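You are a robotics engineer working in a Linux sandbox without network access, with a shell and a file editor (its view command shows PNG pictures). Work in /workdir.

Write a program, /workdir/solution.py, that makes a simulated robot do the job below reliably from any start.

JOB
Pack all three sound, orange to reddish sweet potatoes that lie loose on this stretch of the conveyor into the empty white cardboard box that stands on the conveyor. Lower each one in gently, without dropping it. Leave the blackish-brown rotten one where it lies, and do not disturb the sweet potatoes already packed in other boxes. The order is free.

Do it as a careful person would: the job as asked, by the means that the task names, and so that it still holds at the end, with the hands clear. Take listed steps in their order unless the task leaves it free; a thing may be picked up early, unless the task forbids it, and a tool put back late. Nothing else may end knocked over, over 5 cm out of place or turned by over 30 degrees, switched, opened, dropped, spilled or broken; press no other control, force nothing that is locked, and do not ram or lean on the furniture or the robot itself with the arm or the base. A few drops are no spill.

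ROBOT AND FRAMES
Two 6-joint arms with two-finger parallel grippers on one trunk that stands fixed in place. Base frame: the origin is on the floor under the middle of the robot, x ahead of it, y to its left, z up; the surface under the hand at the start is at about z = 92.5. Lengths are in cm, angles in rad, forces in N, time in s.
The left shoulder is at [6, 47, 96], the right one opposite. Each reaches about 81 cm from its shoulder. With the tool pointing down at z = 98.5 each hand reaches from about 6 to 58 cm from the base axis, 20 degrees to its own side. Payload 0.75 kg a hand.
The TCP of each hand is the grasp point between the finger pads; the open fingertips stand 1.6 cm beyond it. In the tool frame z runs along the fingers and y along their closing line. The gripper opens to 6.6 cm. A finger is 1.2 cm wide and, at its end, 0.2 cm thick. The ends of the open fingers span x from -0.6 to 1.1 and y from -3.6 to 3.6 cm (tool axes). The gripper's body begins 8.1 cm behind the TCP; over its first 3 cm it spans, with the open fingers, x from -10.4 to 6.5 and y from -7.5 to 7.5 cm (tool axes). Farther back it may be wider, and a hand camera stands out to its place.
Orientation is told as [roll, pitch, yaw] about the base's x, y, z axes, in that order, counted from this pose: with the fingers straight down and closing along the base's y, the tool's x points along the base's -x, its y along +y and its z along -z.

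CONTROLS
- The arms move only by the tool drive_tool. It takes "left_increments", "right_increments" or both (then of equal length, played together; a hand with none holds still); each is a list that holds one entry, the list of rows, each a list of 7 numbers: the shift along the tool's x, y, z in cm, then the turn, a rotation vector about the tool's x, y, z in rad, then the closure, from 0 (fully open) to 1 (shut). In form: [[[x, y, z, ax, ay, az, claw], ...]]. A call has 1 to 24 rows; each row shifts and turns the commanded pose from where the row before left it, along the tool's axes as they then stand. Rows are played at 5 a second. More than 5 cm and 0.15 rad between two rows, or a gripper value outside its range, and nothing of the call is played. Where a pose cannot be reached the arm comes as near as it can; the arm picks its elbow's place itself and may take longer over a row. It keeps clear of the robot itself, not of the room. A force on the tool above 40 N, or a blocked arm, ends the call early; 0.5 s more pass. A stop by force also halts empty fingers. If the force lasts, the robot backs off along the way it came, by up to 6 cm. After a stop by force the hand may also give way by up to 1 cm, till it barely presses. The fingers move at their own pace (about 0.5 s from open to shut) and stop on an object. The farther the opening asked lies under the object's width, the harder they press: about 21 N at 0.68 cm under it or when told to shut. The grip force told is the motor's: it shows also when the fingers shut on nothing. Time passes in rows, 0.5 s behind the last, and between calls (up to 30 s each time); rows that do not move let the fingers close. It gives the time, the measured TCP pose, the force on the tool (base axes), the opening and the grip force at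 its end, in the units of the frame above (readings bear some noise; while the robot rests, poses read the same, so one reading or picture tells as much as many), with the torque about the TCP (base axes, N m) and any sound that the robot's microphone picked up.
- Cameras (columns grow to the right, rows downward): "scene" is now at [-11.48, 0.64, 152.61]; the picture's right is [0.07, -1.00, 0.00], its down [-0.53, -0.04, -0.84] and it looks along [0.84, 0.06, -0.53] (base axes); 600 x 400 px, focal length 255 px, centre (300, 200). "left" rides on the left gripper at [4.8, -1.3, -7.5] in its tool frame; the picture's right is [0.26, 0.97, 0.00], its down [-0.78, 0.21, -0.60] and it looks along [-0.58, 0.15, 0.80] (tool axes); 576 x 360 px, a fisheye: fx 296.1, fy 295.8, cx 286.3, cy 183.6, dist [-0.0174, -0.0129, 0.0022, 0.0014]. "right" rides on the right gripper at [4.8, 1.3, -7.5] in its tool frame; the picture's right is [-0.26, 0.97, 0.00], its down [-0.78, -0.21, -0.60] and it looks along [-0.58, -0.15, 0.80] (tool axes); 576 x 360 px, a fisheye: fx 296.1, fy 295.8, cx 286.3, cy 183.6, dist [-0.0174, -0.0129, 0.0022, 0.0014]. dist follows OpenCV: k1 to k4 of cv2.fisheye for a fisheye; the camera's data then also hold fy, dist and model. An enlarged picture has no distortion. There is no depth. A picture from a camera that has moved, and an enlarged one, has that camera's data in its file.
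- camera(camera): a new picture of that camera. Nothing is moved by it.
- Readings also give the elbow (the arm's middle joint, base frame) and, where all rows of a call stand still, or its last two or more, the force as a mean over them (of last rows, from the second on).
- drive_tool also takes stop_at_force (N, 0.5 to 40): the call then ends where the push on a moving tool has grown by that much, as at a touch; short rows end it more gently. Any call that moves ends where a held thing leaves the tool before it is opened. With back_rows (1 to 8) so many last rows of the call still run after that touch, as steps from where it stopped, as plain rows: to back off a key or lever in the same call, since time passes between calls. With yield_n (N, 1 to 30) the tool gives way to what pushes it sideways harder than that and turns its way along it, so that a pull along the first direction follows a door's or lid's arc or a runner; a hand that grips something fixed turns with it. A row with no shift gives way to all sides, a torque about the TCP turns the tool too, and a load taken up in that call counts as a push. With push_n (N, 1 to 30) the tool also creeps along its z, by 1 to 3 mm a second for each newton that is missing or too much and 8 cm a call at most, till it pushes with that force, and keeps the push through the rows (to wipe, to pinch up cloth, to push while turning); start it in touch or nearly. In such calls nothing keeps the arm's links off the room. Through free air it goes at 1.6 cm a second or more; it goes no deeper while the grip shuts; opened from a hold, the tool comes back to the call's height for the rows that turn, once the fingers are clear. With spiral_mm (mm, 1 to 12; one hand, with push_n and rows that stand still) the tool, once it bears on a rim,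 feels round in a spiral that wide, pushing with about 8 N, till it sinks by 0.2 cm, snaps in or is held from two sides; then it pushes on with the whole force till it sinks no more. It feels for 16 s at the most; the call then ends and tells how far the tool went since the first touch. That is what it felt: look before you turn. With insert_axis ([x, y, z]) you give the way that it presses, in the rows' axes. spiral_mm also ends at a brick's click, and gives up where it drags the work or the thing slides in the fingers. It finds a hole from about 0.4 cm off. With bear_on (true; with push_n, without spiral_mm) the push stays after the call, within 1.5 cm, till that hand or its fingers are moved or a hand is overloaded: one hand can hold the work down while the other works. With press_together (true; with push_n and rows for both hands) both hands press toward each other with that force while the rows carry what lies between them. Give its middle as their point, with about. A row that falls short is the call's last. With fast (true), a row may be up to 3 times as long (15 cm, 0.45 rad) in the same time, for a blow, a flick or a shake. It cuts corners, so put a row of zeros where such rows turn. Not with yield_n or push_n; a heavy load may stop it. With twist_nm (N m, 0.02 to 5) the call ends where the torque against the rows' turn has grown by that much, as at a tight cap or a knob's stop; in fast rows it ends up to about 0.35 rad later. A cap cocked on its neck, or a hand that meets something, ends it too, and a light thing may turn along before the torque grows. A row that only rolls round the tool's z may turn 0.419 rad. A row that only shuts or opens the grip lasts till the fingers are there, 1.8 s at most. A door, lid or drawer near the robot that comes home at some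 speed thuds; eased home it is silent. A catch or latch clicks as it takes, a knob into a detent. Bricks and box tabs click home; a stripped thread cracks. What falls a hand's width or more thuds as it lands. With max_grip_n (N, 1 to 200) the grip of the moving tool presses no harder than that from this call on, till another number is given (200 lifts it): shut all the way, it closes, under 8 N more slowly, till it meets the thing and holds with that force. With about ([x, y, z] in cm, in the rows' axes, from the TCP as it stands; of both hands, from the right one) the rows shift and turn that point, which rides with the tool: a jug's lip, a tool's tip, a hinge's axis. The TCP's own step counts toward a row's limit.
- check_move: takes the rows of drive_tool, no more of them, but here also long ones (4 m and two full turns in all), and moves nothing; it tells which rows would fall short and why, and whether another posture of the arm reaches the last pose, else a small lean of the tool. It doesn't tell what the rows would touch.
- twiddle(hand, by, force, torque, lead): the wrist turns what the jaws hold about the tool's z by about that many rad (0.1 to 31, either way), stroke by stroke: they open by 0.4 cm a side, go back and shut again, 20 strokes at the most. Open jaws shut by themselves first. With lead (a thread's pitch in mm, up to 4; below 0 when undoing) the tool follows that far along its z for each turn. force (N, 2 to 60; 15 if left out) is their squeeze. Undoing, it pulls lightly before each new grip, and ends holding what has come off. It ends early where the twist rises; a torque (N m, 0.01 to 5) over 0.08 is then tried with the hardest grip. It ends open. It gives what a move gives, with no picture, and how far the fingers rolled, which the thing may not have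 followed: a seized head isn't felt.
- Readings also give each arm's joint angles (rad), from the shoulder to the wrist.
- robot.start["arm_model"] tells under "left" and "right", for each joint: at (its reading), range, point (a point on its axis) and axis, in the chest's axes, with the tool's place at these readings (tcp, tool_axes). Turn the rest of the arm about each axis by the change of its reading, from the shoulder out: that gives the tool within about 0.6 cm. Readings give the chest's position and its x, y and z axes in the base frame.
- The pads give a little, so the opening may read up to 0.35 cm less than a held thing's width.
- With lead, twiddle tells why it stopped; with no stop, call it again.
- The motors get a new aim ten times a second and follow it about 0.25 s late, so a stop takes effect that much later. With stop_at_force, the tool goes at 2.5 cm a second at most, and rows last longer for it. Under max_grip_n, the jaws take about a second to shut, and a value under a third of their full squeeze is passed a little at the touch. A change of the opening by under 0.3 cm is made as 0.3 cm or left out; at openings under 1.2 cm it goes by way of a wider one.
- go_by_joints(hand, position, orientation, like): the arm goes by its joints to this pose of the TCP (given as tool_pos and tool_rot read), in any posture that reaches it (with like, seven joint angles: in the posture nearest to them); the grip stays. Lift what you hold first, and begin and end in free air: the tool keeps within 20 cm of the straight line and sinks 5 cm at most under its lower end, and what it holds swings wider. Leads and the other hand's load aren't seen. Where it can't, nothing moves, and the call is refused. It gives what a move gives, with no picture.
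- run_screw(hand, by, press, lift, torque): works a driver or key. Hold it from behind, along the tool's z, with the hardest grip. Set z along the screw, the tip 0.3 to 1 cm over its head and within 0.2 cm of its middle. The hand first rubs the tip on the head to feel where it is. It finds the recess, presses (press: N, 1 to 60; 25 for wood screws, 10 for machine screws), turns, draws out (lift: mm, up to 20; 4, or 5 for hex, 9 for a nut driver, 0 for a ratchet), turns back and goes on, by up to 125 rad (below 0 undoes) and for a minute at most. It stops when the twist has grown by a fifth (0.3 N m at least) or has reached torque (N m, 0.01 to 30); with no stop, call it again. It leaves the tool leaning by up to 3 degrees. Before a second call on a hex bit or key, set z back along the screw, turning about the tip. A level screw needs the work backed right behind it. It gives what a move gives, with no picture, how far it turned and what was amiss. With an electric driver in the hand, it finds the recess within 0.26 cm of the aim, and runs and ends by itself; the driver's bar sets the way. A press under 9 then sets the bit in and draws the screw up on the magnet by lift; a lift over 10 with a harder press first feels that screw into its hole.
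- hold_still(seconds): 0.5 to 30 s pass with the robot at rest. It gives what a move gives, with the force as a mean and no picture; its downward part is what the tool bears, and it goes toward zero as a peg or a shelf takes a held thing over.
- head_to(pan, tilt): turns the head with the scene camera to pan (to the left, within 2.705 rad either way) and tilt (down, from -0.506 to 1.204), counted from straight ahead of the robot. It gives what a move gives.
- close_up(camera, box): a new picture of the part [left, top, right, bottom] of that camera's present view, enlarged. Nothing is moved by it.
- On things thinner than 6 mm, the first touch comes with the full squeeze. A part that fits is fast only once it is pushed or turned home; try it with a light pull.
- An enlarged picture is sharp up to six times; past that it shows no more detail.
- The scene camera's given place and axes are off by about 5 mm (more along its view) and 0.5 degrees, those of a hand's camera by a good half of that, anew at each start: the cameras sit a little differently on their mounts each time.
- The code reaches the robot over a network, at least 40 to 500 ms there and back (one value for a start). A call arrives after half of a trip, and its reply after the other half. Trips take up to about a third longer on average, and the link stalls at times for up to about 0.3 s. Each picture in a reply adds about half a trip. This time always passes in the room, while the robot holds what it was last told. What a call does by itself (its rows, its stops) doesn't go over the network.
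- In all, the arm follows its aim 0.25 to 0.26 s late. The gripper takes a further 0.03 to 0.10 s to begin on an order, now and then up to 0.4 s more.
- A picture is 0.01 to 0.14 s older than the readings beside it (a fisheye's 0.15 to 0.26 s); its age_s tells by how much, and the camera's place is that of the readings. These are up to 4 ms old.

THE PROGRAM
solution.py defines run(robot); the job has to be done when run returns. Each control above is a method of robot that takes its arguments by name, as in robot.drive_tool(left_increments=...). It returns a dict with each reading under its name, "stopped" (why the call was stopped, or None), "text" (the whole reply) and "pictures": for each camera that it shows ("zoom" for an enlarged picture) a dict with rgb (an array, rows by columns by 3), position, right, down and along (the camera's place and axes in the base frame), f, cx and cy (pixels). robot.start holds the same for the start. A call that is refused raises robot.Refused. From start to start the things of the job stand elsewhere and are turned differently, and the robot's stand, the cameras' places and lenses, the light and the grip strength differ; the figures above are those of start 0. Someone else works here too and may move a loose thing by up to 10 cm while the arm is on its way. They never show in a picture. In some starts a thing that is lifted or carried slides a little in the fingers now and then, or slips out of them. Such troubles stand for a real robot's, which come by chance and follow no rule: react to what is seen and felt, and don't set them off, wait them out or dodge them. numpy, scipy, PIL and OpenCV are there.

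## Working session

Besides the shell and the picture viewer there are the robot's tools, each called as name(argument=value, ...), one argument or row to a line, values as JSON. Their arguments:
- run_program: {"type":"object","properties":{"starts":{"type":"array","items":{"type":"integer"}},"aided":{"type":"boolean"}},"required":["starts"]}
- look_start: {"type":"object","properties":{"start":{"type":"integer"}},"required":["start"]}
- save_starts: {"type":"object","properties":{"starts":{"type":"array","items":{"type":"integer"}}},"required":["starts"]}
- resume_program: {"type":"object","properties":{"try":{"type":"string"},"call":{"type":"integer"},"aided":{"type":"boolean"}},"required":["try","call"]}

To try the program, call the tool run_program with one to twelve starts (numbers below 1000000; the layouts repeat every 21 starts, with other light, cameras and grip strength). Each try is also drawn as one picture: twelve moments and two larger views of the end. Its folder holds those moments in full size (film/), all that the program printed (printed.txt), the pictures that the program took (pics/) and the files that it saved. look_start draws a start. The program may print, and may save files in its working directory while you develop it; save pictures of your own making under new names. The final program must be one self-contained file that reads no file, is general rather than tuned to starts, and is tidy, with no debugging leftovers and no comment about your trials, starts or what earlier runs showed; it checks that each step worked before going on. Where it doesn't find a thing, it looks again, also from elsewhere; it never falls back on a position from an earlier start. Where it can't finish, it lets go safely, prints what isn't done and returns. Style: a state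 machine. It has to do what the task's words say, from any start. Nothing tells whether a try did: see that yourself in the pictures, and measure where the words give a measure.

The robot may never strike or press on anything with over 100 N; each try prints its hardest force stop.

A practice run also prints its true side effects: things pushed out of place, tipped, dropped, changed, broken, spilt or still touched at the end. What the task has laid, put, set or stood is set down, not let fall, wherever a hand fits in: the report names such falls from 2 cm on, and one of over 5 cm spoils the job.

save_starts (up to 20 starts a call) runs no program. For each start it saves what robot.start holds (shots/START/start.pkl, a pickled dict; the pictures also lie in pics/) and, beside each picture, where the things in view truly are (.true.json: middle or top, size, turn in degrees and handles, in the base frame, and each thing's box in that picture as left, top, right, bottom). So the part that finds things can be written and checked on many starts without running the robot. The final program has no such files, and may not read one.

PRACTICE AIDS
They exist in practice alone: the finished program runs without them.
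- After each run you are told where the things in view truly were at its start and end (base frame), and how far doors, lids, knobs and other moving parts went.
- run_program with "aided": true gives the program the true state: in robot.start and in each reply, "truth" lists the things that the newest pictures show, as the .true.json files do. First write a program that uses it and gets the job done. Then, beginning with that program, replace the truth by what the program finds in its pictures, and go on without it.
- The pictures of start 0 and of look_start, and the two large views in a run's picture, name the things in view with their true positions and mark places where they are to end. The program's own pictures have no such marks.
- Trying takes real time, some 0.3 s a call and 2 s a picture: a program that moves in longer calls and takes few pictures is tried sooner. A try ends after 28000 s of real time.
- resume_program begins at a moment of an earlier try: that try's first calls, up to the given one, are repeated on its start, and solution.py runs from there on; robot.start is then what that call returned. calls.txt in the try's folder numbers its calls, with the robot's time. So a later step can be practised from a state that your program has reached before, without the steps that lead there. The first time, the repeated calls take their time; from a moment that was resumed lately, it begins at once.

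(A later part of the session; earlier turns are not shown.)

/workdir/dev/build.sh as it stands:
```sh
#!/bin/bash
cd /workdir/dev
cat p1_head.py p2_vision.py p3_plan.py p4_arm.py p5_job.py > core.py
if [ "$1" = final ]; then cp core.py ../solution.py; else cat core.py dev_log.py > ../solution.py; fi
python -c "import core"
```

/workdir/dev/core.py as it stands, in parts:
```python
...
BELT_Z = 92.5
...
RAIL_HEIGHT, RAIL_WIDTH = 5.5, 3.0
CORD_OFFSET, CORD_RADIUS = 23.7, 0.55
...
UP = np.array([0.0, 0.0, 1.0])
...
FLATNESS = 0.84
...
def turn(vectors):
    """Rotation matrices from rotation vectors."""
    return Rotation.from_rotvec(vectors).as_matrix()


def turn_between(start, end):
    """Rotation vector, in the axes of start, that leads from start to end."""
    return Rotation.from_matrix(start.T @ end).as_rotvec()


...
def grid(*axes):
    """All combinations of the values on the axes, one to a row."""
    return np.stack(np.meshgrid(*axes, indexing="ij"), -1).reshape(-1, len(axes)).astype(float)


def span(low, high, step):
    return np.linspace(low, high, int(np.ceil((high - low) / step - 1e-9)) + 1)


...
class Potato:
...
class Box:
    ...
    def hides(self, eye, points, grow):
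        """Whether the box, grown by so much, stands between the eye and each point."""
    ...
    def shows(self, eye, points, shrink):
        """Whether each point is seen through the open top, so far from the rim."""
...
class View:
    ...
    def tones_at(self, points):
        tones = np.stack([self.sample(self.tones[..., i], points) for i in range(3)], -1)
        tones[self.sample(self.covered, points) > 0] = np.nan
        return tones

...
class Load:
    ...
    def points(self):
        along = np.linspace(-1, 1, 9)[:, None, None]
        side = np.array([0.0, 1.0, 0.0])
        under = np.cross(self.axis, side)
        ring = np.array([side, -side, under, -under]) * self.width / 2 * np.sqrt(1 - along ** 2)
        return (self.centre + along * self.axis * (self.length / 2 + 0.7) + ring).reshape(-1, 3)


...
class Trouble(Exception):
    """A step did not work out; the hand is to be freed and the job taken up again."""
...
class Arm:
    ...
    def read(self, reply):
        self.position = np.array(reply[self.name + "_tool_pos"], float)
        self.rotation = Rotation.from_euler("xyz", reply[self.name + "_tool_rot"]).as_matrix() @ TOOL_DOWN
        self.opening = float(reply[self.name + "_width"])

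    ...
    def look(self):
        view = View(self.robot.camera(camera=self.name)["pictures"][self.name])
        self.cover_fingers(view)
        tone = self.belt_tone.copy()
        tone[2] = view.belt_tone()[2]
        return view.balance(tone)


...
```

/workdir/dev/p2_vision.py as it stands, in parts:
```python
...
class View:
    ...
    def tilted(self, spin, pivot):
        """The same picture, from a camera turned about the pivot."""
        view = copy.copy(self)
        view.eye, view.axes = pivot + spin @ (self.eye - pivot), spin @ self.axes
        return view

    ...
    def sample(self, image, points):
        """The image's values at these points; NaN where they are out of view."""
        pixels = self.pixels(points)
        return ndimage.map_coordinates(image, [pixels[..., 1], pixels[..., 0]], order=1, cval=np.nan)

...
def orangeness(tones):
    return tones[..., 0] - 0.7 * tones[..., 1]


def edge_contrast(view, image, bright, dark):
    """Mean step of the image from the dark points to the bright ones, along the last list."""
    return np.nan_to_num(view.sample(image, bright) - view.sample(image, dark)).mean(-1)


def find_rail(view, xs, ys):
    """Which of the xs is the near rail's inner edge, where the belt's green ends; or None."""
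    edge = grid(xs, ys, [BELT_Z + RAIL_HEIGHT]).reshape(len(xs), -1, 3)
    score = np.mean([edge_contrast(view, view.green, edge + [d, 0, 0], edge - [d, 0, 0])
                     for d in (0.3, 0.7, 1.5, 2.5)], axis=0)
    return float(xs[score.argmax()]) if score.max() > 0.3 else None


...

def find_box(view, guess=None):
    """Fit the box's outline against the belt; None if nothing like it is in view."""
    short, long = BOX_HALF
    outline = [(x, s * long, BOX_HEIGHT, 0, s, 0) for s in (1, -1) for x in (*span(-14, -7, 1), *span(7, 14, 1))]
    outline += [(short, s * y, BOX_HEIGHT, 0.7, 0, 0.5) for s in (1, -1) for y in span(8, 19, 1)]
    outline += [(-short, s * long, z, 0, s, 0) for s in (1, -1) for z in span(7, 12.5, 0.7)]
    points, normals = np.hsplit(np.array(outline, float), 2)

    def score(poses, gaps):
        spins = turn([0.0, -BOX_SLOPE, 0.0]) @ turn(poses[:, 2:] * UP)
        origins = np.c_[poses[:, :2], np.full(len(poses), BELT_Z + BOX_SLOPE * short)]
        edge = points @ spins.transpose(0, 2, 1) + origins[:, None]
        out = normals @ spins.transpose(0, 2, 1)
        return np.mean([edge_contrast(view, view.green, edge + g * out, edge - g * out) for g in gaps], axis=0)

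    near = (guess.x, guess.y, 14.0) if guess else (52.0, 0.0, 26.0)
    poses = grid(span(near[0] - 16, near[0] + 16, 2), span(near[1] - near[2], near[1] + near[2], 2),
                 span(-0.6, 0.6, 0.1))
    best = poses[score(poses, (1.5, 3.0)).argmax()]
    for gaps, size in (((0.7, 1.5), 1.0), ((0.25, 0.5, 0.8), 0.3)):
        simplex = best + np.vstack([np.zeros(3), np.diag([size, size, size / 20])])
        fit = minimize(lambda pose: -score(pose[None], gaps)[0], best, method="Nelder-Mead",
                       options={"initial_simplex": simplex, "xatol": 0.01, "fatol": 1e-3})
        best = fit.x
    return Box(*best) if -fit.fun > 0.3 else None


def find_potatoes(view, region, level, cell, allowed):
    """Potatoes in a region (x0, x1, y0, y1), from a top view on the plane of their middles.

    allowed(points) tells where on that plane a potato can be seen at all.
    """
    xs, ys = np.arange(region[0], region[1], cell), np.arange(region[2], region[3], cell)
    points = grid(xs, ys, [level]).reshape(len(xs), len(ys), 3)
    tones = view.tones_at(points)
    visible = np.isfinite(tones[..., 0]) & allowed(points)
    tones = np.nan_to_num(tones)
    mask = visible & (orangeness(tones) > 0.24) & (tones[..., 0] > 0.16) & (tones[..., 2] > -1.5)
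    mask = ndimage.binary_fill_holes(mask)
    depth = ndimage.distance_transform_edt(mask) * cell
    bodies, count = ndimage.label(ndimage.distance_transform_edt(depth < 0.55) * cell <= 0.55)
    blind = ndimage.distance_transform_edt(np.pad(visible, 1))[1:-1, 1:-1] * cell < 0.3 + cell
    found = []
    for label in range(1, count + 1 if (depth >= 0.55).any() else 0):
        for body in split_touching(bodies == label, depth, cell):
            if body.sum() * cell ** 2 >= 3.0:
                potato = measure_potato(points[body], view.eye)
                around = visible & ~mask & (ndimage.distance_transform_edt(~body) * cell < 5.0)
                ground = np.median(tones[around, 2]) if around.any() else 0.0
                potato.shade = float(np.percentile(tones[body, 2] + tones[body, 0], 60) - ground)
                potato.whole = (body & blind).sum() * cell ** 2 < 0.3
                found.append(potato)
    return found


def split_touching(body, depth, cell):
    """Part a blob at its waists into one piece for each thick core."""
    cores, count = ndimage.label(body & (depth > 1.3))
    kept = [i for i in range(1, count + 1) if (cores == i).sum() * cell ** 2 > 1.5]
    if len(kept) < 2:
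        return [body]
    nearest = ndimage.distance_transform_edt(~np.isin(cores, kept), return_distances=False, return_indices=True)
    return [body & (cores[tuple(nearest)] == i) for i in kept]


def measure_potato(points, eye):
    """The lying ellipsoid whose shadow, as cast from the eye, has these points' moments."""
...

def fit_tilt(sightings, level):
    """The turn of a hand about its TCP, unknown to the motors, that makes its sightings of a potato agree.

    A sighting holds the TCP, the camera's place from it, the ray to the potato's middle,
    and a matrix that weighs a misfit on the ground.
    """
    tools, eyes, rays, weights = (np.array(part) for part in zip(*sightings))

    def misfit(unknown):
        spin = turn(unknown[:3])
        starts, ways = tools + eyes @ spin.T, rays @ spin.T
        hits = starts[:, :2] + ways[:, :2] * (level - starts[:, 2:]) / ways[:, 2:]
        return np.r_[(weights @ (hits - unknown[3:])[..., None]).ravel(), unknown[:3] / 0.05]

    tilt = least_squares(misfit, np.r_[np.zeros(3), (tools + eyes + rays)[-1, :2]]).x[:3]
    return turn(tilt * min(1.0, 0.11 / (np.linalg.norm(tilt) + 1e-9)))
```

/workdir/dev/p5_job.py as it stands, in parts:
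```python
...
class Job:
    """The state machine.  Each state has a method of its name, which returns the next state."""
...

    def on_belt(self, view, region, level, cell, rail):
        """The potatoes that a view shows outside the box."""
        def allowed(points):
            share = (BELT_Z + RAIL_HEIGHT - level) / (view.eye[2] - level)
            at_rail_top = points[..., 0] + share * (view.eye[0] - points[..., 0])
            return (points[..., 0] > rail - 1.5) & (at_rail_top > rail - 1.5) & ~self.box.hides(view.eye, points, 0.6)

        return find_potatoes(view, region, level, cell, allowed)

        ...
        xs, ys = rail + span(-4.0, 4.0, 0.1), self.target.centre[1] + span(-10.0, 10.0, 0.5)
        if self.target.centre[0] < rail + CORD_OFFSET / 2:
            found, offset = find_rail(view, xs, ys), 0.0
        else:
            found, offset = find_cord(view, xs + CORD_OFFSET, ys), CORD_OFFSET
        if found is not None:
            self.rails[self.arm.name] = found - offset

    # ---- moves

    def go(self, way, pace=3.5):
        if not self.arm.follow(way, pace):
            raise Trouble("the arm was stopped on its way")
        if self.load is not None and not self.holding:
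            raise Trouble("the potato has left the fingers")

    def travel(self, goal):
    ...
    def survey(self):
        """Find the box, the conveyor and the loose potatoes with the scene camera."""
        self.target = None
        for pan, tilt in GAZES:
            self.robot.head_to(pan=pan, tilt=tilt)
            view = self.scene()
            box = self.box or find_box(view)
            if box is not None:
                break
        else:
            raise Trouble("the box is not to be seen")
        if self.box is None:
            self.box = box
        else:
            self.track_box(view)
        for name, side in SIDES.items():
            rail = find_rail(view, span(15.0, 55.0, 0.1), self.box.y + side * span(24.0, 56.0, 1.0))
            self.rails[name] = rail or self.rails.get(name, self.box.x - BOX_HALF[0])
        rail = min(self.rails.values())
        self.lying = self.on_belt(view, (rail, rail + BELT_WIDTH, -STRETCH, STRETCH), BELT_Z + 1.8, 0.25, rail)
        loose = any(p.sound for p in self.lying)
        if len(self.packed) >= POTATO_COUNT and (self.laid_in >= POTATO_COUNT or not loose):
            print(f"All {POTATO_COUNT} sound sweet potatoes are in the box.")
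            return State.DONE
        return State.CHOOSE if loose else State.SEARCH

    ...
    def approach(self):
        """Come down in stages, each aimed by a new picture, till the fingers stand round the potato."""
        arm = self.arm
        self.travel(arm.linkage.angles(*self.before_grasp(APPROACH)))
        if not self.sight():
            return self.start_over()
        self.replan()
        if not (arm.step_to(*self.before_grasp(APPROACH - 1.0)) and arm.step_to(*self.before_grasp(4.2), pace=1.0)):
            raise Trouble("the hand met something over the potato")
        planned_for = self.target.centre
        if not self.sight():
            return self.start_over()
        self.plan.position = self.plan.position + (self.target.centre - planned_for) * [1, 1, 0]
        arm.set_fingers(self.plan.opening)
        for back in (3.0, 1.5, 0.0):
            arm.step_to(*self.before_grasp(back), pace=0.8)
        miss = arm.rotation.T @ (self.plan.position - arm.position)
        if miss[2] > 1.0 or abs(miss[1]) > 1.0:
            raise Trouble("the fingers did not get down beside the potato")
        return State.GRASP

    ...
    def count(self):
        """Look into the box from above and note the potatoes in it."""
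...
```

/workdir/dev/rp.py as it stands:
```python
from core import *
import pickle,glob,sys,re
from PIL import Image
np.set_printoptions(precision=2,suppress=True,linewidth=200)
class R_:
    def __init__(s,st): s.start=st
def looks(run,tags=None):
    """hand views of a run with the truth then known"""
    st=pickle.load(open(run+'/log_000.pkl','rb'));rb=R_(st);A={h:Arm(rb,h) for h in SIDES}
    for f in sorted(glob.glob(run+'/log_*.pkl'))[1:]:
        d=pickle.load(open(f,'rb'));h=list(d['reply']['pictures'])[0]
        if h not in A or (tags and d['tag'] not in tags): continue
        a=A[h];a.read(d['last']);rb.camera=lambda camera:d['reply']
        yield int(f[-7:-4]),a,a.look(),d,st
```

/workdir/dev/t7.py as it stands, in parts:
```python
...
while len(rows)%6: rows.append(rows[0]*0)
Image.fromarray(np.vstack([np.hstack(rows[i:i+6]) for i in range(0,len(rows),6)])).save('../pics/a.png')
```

View /workdir/pics/a.png

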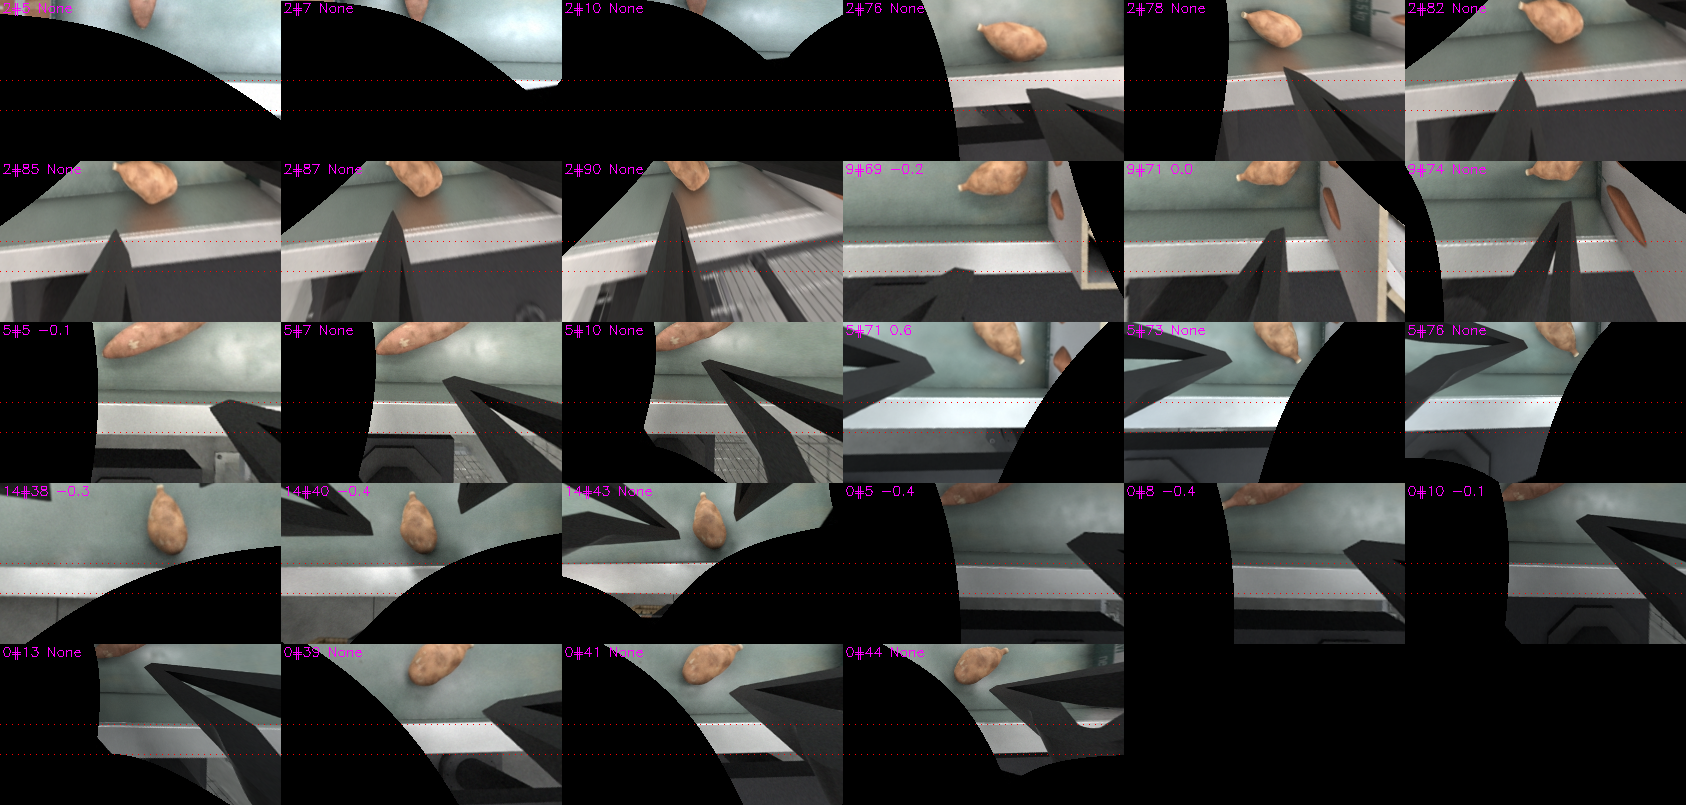

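```bash
cd /workdir/dev; cat > ed.py <<'EOF'
def sub(path, old, new, count=1):
    s=open(path).read()
    assert s.count(old)>=1, (path, old)
    open(path,'w').write(s.replace(old,new,count))
def between(path, a, b, new):
    s=open(path).read()
    i=s.index(a); j=len(s) if b is None else s.index(b,i)
    open(path,'w').write(s[:i]+new+s[j:])
EOF
python - <<'EOF'
from ed import *
between('p2_vision.py','def find_rail','def find_box','''def find_rail(view, ys):
    """x of the near rail's inner edge, seen from afar as where the belt's green ends; or None."""
    xs = span(15.0, 55.0, 0.1)
    edge = grid(xs, ys, [BELT_Z + RAIL_HEIGHT]).reshape(len(xs), -1, 3)
    score = np.mean([edge_contrast(view, view.green, edge + [d, 0, 0], edge - [d, 0, 0])
                     for d in (0.3, 0.7, 1.5, 2.5)], axis=0)
    return float(xs[score.argmax()]) if score.max() > 0.3 else None


def find_strip(view, near, width, sign):
    """A bright (sign 1) or dark (-1) strip that runs about along y, seen from close by.

    Gives the x of its middle at the y of the point near, and its slant; or None.
    """
    x, slant = grid(near[0] + span(-3.5, 3.5, 0.1), span(-0.14, 0.14, 0.02)).T
    along = span(-12.0, 12.0, 0.6)
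    line = np.stack(np.broadcast_arrays(x[:, None] + slant[:, None] * along, near[1] + along, near[2]), -1)
    light = np.where(view.covered > 0, np.nan, sign * view.tones[..., 2])

    def edge(side):
        steps = [view.sample(light, line + [side * (width / 2 - gap), 0, 0])
                 - view.sample(light, line + [side * (width / 2 + gap), 0, 0]) for gap in (0.15, 0.45)]
        steps = np.clip(steps, -0.3, 0.3).mean(0)
        return np.nansum(steps, -1) / np.maximum(np.isfinite(steps).sum(-1), 0.35 * len(along))

    score = (edge(1) + edge(-1)) / 2 - 0.1 * np.abs(slant)
    best = score.argmax()
    return (float(x[best]), float(slant[best])) if score[best] > 0.16 else None


''')
sub('p2_vision.py','''def find_potatoes(view, region, level, cell, allowed):''','''def find_potatoes(view, region, level, cell, allowed, mirror=-np.inf):''')
sub('p2_vision.py','''can be seen at all.
''','''can be seen at all.  mirror is the x
    of the rail's face, in which a potato's reflection shows.
''')
sub('p2_vision.py','''    mask = visible & (orangeness(tones) > 0.24) & (tones[..., 0] > 0.16) & (tones[..., 2] > -1.5)
    mask = ndimage.binary_fill_holes(mask)
''','''    least = np.interp(points[..., 0] - mirror, [-0.3, 0.0, 1.5], [9.0, 0.42, 0.24])
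    mask = visible & (orangeness(tones) > least) & (tones[..., 0] > 0.16) & (tones[..., 2] > -1.5)
    mask = ndimage.binary_fill_holes(mask)
''')
sub('p2_vision.py','def fit_tilt(sightings, level):','def fit_tilt(sightings, level, twist):')
sub('p2_vision.py','''on the ground.
''','''on the ground.  twist is the turn about z, as far as known.
''')
sub('p2_vision.py','unknown[:3] / 0.05]','(unknown[:3] - twist * UP) / [0.05, 0.05, 0.01]]')
sub('p2_vision.py','''    return turn(tilt * min(1.0, 0.11 / (np.linalg.norm(tilt) + 1e-9)))''','''    return turn(np.clip(tilt, [-0.1, -0.1, -0.14], [0.1, 0.1, 0.14]))''')

between('p5_job.py','    def on_belt','    # ---- moves','''    def on_belt(self, view, region, level, cell, rail, mirror=-np.inf):
        """The potatoes that a view shows outside the box."""
        def allowed(points):
            share = (BELT_Z + RAIL_HEIGHT - level) / (view.eye[2] - level)
            at_rail_top = points[..., 0] + share * (view.eye[0] - points[..., 0])
            return (at_rail_top > rail - 1.5) & ~self.box.hides(view.eye, points, 0.6)

        return find_potatoes(view, region, level, cell, allowed, mirror)

    def measure(self, view):
        """The sound potato nearest to the target's last place, and the conveyor's slant (or None) in a hand's view.

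        The rail is put where that view shows it, or the cord if that is nearer.
        """
        name, (x, y, _) = self.arm.name, self.target.centre
        by_rail = x < self.rails[name] + CORD_OFFSET / 2
        offset, height, width, sign = ((-RAIL_WIDTH / 2, RAIL_HEIGHT, RAIL_WIDTH, 1) if by_rail else
                                       (CORD_OFFSET, CORD_RADIUS, 2 * CORD_RADIUS, -1))
        strip = find_strip(view, (self.rails[name] + offset, y, BELT_Z + height), width, sign)
        if strip:
            self.rails[name] = strip[0] - offset
        rail, level = self.rails[name], BELT_Z + np.clip(FLATNESS * self.target.width / 2, 1.5, 2.0)
        found = self.on_belt(view, (x - 22, x + 22, y - 22, y + 22), level, 0.15, rail,
                             rail if strip and by_rail else rail - 2.0)
        found = [p for p in found if p.sound and np.linalg.norm(p.centre - self.target.centre) < 13.0]
        if not found:
            raise Trouble("the potato is not where it was")
        return min(found, key=lambda p: np.linalg.norm(p.centre - self.target.centre)), strip and strip[1]

    def sight(self):
        """Measure the target, and with it the hand's true tilt.  False if the target has been moved."""
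        arm, known, earlier = self.arm, self.target, self.sightings
        across = np.cross(UP, known.axis)
        raw = arm.look()
        for _ in range(2):
            view = raw.tilted(arm.tilt, arm.position)
            seen, slant = self.measure(view)
            shift = seen.centre - known.centre
            if earlier and max(abs(shift @ across) / 1.5, abs(shift @ known.axis) / 2.5,
                               abs(seen.axis @ across) / 0.35) > 1:
                self.target = seen
                return False
            axes = np.array([seen.axis, np.cross(UP, seen.axis)])[:, :2]
            self.sightings = earlier + [(arm.position, raw.eye - arm.position, arm.tilt.T @ (seen.centre - view.eye),
                                         axes / [[0.2 if seen.whole else 20.0], [0.08]])]
            twist = turn_between(np.eye(3), arm.tilt)[2] + (slant or 0.0)
            arm.tilt = fit_tilt(self.sightings, seen.centre[2], twist)
        seen = self.measure(raw.tilted(arm.tilt, arm.position))[0]
        if earlier and known.whole and not seen.whole:
            seen = replace(known, centre=known.centre + across * ((seen.centre - known.centre) @ across))
        self.target = seen
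        return True

''')
sub('p5_job.py','find_rail(view, span(15.0, 55.0, 0.1), self.box.y','find_rail(view, self.box.y')
sub('p5_job.py','for back in (3.0, 1.5, 0.0):','for back in (2.8, 1.5, 0.6, 0.0):')
EOF
./build.sh; cat > t8.py <<'EOF'
from rp import *
import time
# replay the sightings of logged runs
for run in sys.argv[1:]:
    run='../runs/'+run;J=None;tr=open(run+'/trace.txt').read()
    for n,a,v,d,st in looks(run,('inspect','approach')):
        T=d['reply'].get('truth') or st['truth'];tb=[t for t in st['truth'] if 'box' in t['name']][0]['centre'];xr=tb[0]-15.2
        if J is None: J=Job(R_(st));J.box=Box(tb[0]+.3,tb[1],0)
        t=min([t for t in T if t['name']=='sweet potato'],key=lambda t:np.linalg.norm(t['centre']-a.position-10*a.rotation[:,2]))
        J.arm=a;a.look=lambda v=v:v
        if d['tag']=='inspect':
            a.tilt=np.eye(3);J.sightings=[];J.rails[a.name]=xr+.7;J.target=Potato(np.array(t['centre'])+[.5,.5,0],np.radians(t['yaw']),t['size'][0]-1,t['size'][1])
        t0=time.time();ok=J.sight();p=J.target;del a.look
        e=(p.centre-t['centre'])[:2]
        print(run[12:],n,d['tag'][:3],ok,'e',e,f"yaw {(np.degrees(p.yaw)-t['yaw']+90)%180-90:.0f} {p.length:.1f}x{p.width:.1f}{'' if p.whole else '*'} x{t['centre'][0]-xr:.0f} rail-e {J.rails[a.name]-xr-e[0]:.1f} tilt",np.degrees(turn_between(np.eye(3),a.tilt)).round(1),f'{time.time()-t0:.1f}s')
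EOF
python t8.py 008_start2 008_start9 008_start5 008_start1 008_start14
```

```text
start2 5 ins True e [-1.02 -1.03] yaw -1 13.1x3.8 x13 rail-e 0.3 tilt [0. 0. 0.] 0.3s
start2 7 app True e [-0.97 -0.4 ] yaw -1 13.1x3.8 x13 rail-e 0.1 tilt [ 2.1 -0.2  0. ] 0.3s
start2 10 app True e [-0.96 -0.37] yaw -1 13.1x3.8 x13 rail-e -0.0 tilt [ 2.3 -0.1  0.1] 0.3s
start2 42 ins True e [ 0.4  -0.54] yaw 2 7.9x4.4 x20 rail-e 0.3 tilt [0. 0. 0.] 0.3s
start2 44 app True e [ 0.26 -0.46] yaw 3 7.7x4.4 x20 rail-e 0.4 tilt [0.1 0.4 0. ] 0.3s
start2 47 app True e [ 0.12 -0.26] yaw 2 7.8x4.5 x20 rail-e 0.6 tilt [ 0.8  0.9 -0. ] 0.3s
start2 76 ins True e [ 0.38 -0.2 ] yaw 2 7.4x4.2 x3 rail-e 0.1 tilt [-0.   0.  -3.4] 0.3s
start2 78 app True e [-0.81  0.27] yaw -3 7.2x4.3 x3 rail-e 0.5 tilt [ 1.5  3.1 -6.9] 0.4s
start2 82 ins True e [0.26 0.35] yaw 0 7.4x4.3 x3 rail-e 0.4 tilt [ 0.  -0.  -6.9] 0.4s
start2 85 ins True e [0.29 0.36] yaw 0 7.4x4.3 x3 rail-e 0.4 tilt [-0.  -0.  -6.9] 0.3s
start2 87 app True e [1.15 0.1 ] yaw 8 7.2x3.5 x3 rail-e 1.1 tilt [-0.5 -2.9 -5.6] 0.3s
start2 90 app True e [ 0.72 -0.04] yaw 14 7.4x2.9 x3 rail-e 1.4 tilt [-0.4 -2.6 -5.6] 0.3s
start9 5 ins True e [0.48 0.49] yaw 1 14.0x3.8 x15 rail-e -0.9 tilt [-0.  -0.  -1.1] 0.3s
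start9 7 app True e [0.55 0.23] yaw 1 14.0x3.8 x15 rail-e -0.7 tilt [-0.9 -0.2 -1.2] 0.3s
start9 10 app True e [0.55 0.22] yaw 1 14.0x3.8 x15 rail-e -0.6 tilt [-0.9 -0.3 -1.2] 0.3s
start9 36 ins True e [0.11 0.48] yaw -2 7.9x4.3 x20 rail-e 0.6 tilt [0. 0. 0.] 0.3s
start9 38 app True e [ 0.27 -0.21] yaw -2 8.0x4.3 x20 rail-e 0.4 tilt [-2.  -0.1 -0. ] 0.3s
start9 41 app True e [ 0.14 -0.41] yaw -3 7.8x4.3 x20 rail-e 0.6 tilt [-2.7  0.1 -0.1] 0.3s
start9 69 ins True e [-0.08  0.4 ] yaw -0 7.7x4.4 x6 rail-e -0.0 tilt [-0.   0.  -1.1] 0.3s
start9 71 app True e [ 0.45 -0.09] yaw 0 7.5x4.4 x6 rail-e 0.0 tilt [-1.2 -1.7 -1.1] 0.3s
start9 74 app True e [ 0.19 -0.4 ] yaw 2 7.6x4.5 x6 rail-e -0.1 tilt [-2.2 -0.7  1.3] 0.3s
start5 5 ins True e [-0.63  0.86] yaw 1 13.3x3.8 x8 rail-e 0.4 tilt [ 0.  -0.   1.1] 0.3s
start5 7 app True e [-0.46  0.82] yaw 3 13.2x3.8 x8 rail-e 0.5 tilt [ 0.1 -0.3  2.3] 0.3s
start5 10 app True e [-0.52  0.8 ] yaw 3 13.2x3.8 x8 rail-e 0.5 tilt [ 0.1 -0.3  1.1] 0.3s
start5 37 ins True e [0.38 0.87] yaw -2 7.8x4.2 x20 rail-e 0.3 tilt [0. 0. 0.] 0.3s
start5 39 app True e [ 0.1  -0.15] yaw -4 7.9x4.3 x20 rail-e 0.6 tilt [-3.   1.5 -0.1] 0.3s
start5 42 app True e [ 0.19 -0.47] yaw -4 7.8x4.3 x20 rail-e 0.5 tilt [-4.2  1.2 -0.2] 0.3s
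start5 71 ins True e [0.59 1.89] yaw -0 7.4x4.3 x7 rail-e -0.1 tilt [0. 0. 0.] 0.3s
start5 73 app True e [0.94 0.84] yaw -1 7.5x4.4 x7 rail-e -0.1 tilt [-3.5 -1.3  0. ] 0.3s
start5 76 app True e [0.6  0.78] yaw -2 7.4x4.3 x7 rail-e 0.2 tilt [-3.7 -0.3  0. ] 0.3s
start1 5 ins True e [ 0.05 -1.41] yaw 0 13.4x3.8 x21 rail-e -0.4 tilt [-0.  -0.  -3.4] 0.3s
start1 7 app True e [ 0.31 -1.4 ] yaw 0 13.4x3.8 x21 rail-e -0.3 tilt [ 0.1 -0.7 -4.6] 0.3s
start1 10 app True e [ 0.29 -1.4 ] yaw 0 13.4x3.8 x21 rail-e -0.2 tilt [ 0.1 -0.5 -5.7] 0.3s
start1 36 ins True e [-0.89  0.62] yaw 2 7.4x4.4 x17 rail-e 1.6 tilt [0. 0. 0.] 0.3s
start1 38 app True e [-0.67 -0.07] yaw 2 7.5x4.4 x17 rail-e 1.4 tilt [-2.4 -0.6 -0.1] 0.3s
start1 41 app True e [-0.62 -0.08] yaw 2 7.4x4.4 x17 rail-e 1.3 tilt [-2.5 -0.7 -0.1] 0.3s
start1 67 ins True e [0.4  0.04] yaw 0 7.9x4.4 x20 rail-e 0.3 tilt [0. 0. 0.] 0.3s
start1 69 app True e [ 0.36 -0.17] yaw -1 7.8x4.4 x20 rail-e -0.6 tilt [-0.8  0.3 -1.1] 0.3s
start1 72 app True e [ 0.39 -0.27] yaw -1 7.8x4.4 x20 rail-e -0.6 tilt [-1.2  0.2 -1.1] 0.4s
start14 5 ins True e [ 0.11 -2.03] yaw -1 13.1x3.8 x15 rail-e -0.5 tilt [ 0.  -0.  -1.1] 0.3s
start14 7 app True e [ 0.23 -1.39] yaw 1 12.9x3.8 x15 rail-e -0.5 tilt [ 1.8 -0.5 -1.2] 0.3s
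start14 10 app True e [ 0.4  -1.35] yaw 1 12.9x3.8 x15 rail-e -0.8 tilt [ 2.  -0.9 -1.3] 0.3s
start14 38 ins True e [-1.33 -1.86] yaw 1 7.4x4.4 x6 rail-e 0.8 tilt [0. 0. 0.] 0.3s
start14 40 app True e [-0.94 -0.36] yaw 2 7.3x4.4 x6 rail-e 0.6 tilt [ 4.9 -0.9  0. ] 0.3s
start14 43 app True e [-0.35 -0.4 ] yaw 2 7.5x4.5 x6 rail-e 0.6 tilt [ 5.  -2.8 -1.2] 0.4s
start14 68 ins True e [-0.31 -0.73] yaw -3 7.9x4.4 x20 rail-e 1.0 tilt [0. 0. 0.] 0.4s
start14 70 app True e [ 0.23 -0.21] yaw -0 7.9x4.3 x20 rail-e 0.5 tilt [ 2.  -2.1 -0.1] 0.4s
start14 73 app True e [0.27 0.02] yaw -1 7.9x4.3 x20 rail-e 0.4 tilt [ 2.7 -2.4 -0.2] 0.4s
```

```bash
cd /workdir/dev; cat > t9.py <<'EOF'
from rp import *
rows=[]
for n,a,v,d,st in looks('../runs/008_start2',('inspect','approach')):
    if n not in (78,82,87,90): continue
    pts=grid(36.2+span(-9,7,.06),35.4+span(-8,8,.06),[94.35]).reshape(268,-1,3)
    rgb=d['reply']['pictures'][a.name]['rgb'].astype(np.float32)
    im=np.nan_to_num(np.stack([v.sample(rgb[...,i],pts) for i in range(3)],-1)).astype(np.uint8)[::-1,::-1].copy()
    t=np.nan_to_num(v.tones_at(pts))[::-1,::-1]
    o=orangeness(t);c=cv2.applyColorMap(np.clip(np.floor(o*10)/10*255,0,255).astype(np.uint8),cv2.COLORMAP_TURBO)[...,::-1]
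    s=o*np.exp(t[...,2]+t[...,0]);c2=cv2.applyColorMap(np.clip(s/np.percentile(s[o>.4],70)*200,0,255).astype(np.uint8),cv2.COLORMAP_TURBO)[...,::-1]
    rows.append(np.vstack([im,c,c2]))
    print(n,'o',o[110:240:6,125]);print('  s',s[110:240:6,125])
Image.fromarray(np.hstack(rows)).save('../pics/a.png')
EOF
python t9.py
```

```text
78 o [0.45 0.48 0.47 0.47 0.49 0.39 0.42 0.09 0.21 0.23 0.25 0.27 0.29 0.31 0.31 0.31 0.31 0.3  0.21 0.15 0.06 0.05]
  s [0.6  0.6  0.56 0.56 0.49 0.32 0.24 0.03 0.09 0.12 0.14 0.17 0.2  0.23 0.25 0.26 0.26 0.25 0.2  0.18 0.09 0.05]
82 o [0.45 0.44 0.45 0.43 0.47 0.47 0.35 0.16 0.14 0.18 0.2  0.24 0.25 0.27 0.29 0.3  0.3  0.31 0.28 0.16 0.1  0.05]
  s [0.66 0.67 0.65 0.62 0.6  0.52 0.28 0.08 0.07 0.1  0.13 0.16 0.18 0.21 0.24 0.26 0.26 0.29 0.27 0.21 0.15 0.07]
87 o [0.47 0.48 0.45 0.46 0.43 0.48 0.42 0.32 0.22 0.24 0.26 0.28 0.29 0.3  0.32 0.33 0.33 0.35 0.34 0.33 0.34 0.33]
  s [0.63 0.61 0.62 0.62 0.58 0.58 0.45 0.16 0.11 0.14 0.17 0.19 0.22 0.24 0.27 0.28 0.3  0.32 0.33 0.32 0.33 0.33]
90 o [0.5  0.48 0.49 0.49 0.5  0.46 0.46 0.43 0.39 0.32 0.32 0.34 0.35 0.34 0.34 0.35 0.36 0.35 0.35 0.36 0.36 0.36]
  s [0.68 0.68 0.67 0.69 0.71 0.65 0.62 0.5  0.21 0.18 0.22 0.25 0.28 0.29 0.31 0.33 0.34 0.34 0.34 0.34 0.35 0.35]
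```

View /workdir/pics/a.png

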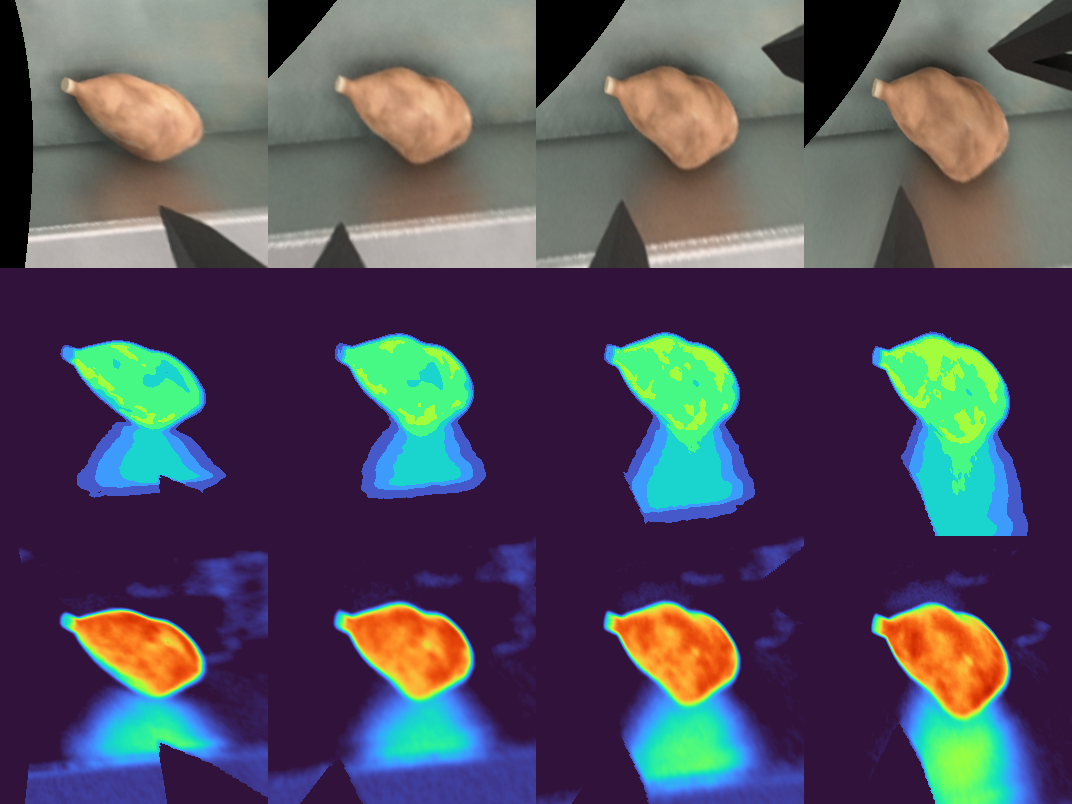

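```bash
cd /workdir/dev; python - <<'EOF'
from ed import *
between('p2_vision.py','def find_potatoes','def split_touching','''def find_potatoes(view, region, level, cell, allowed, rail=-np.inf):
    """Potatoes in a region (x0, x1, y0, y1), from a top view on the plane of their middles.

    allowed(points) tells where on that plane a potato can be seen at all.  Near the rail,
    whose face mirrors them dimly, only the vivid part of a blob counts.
    """
    xs, ys = np.arange(region[0], region[1], cell), np.arange(region[2], region[3], cell)
    points = grid(xs, ys, [level]).reshape(len(xs), len(ys), 3)
    tones = view.tones_at(points)
    visible = np.isfinite(tones[..., 0]) & allowed(points)
    tones = np.nan_to_num(tones)
    mask = visible & (orangeness(tones) > 0.24) & (tones[..., 0] > 0.16) & (tones[..., 2] > -1.5)
    red = tones[..., 0] + tones[..., 2]
    vividness = orangeness(tones) * np.exp(red)
    blobs, count = ndimage.label(mask)
    peaks = np.array(ndimage.maximum(vividness, blobs, range(count + 1)))
    mask = ndimage.binary_fill_holes(mask & ((points[..., 0] > rail + 3.0) | (vividness > 0.42 * peaks[blobs])))
    depth = ndimage.distance_transform_edt(mask) * cell
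    bodies, count = ndimage.label(ndimage.distance_transform_edt(depth < 0.55) * cell <= 0.55)
    blind = ndimage.distance_transform_edt(np.pad(visible, 1))[1:-1, 1:-1] * cell < 0.3 + cell
    found = []
    for label in range(1, count + 1 if (depth >= 0.55).any() else 0):
        for body in split_touching(bodies == label, depth, cell):
            if body.sum() * cell ** 2 >= 3.0 and points[body][:, 0].mean() > rail - 0.7:
                potato = measure_potato(points[body], view.eye)
                around = visible & ~mask & (ndimage.distance_transform_edt(~body) * cell < 5.0)
                ground = np.median(tones[around, 2]) if around.any() else 0.0
                potato.shade = float(np.percentile(red[body], 60) - ground)
                potato.whole = (body & blind).sum() * cell ** 2 < 0.3
                found.append(potato)
    return found


''')
sub('p5_job.py','cell, rail, mirror=-np.inf):','cell, rail):')
sub('p5_job.py','allowed, mirror)','allowed, rail)')
sub('p5_job.py','''level, 0.15, rail,
                             rail if strip and by_rail else rail - 2.0)''','level, 0.15, rail)')
EOF
./build.sh; python t8.py 008_start2 008_start9 008_start5 008_start14| grep -E ' x[3-8] '
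```

```text
start2 76 ins True e [ 0.52 -0.23] yaw 2 7.5x3.8 x3 rail-e -0.0 tilt [ 0.   0.  -3.4] 0.3s
start2 78 app False e [-1.27 -0.25] yaw -7 7.6x4.4 x3 rail-e 0.9 tilt [ 1.1  4.7 -5.8] 0.2s
start2 82 ins True e [0.18 0.31] yaw -3 7.4x4.5 x3 rail-e 0.5 tilt [-0.  -0.  -6.9] 0.3s
start2 85 ins True e [0.21 0.32] yaw -3 7.4x4.5 x3 rail-e 0.5 tilt [ 0.   0.  -6.9] 0.3s
start2 87 app True e [ 0.13 -0.17] yaw -3 7.3x4.5 x3 rail-e 1.0 tilt [-1.1  0.  -5.7] 0.3s
start2 90 app True e [-0.6 -0.7] yaw -2 7.4x4.8 x3 rail-e 1.3 tilt [-1.   2.4 -2.1] 0.3s
start9 69 ins True e [-0.08  0.4 ] yaw -0 7.7x4.4 x6 rail-e -0.0 tilt [-0.   0.  -1.1] 0.3s
start9 71 app True e [ 0.45 -0.09] yaw 0 7.5x4.4 x6 rail-e 0.0 tilt [-1.2 -1.7 -1.1] 0.3s
start9 74 app True e [ 0.19 -0.4 ] yaw 2 7.6x4.5 x6 rail-e -0.1 tilt [-2.2 -0.7  1.3] 0.3s
start5 5 ins True e [-0.63  0.86] yaw 1 13.3x3.8 x8 rail-e 0.4 tilt [ 0.  -0.   1.1] 0.3s
start5 7 app True e [-0.46  0.82] yaw 3 13.2x3.8 x8 rail-e 0.5 tilt [ 0.1 -0.3  2.3] 0.3s
start5 10 app True e [-0.52  0.8 ] yaw 3 13.2x3.8 x8 rail-e 0.5 tilt [ 0.1 -0.3  1.1] 0.3s
start5 71 ins True e [0.59 1.89] yaw -0 7.4x4.3 x7 rail-e -0.1 tilt [0. 0. 0.] 0.3s
start5 73 app True e [0.94 0.84] yaw -1 7.5x4.4 x7 rail-e -0.1 tilt [-3.5 -1.3  0. ] 0.3s
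start5 76 app True e [0.6  0.78] yaw -2 7.4x4.3 x7 rail-e 0.2 tilt [-3.7 -0.3  0. ] 0.3s
start14 38 ins True e [-1.2  -1.85] yaw 3 7.1x4.4 x6 rail-e 0.7 tilt [0. 0. 0.] 0.3s
start14 40 app True e [-0.82 -0.33] yaw 2 7.0x4.5 x6 rail-e 0.5 tilt [ 5.  -0.8  0.1] 0.4s
start14 43 app True e [-0.24 -0.37] yaw 3 7.1x4.5 x6 rail-e 0.4 tilt [ 5.1 -2.8 -1.2] 0.4s
```

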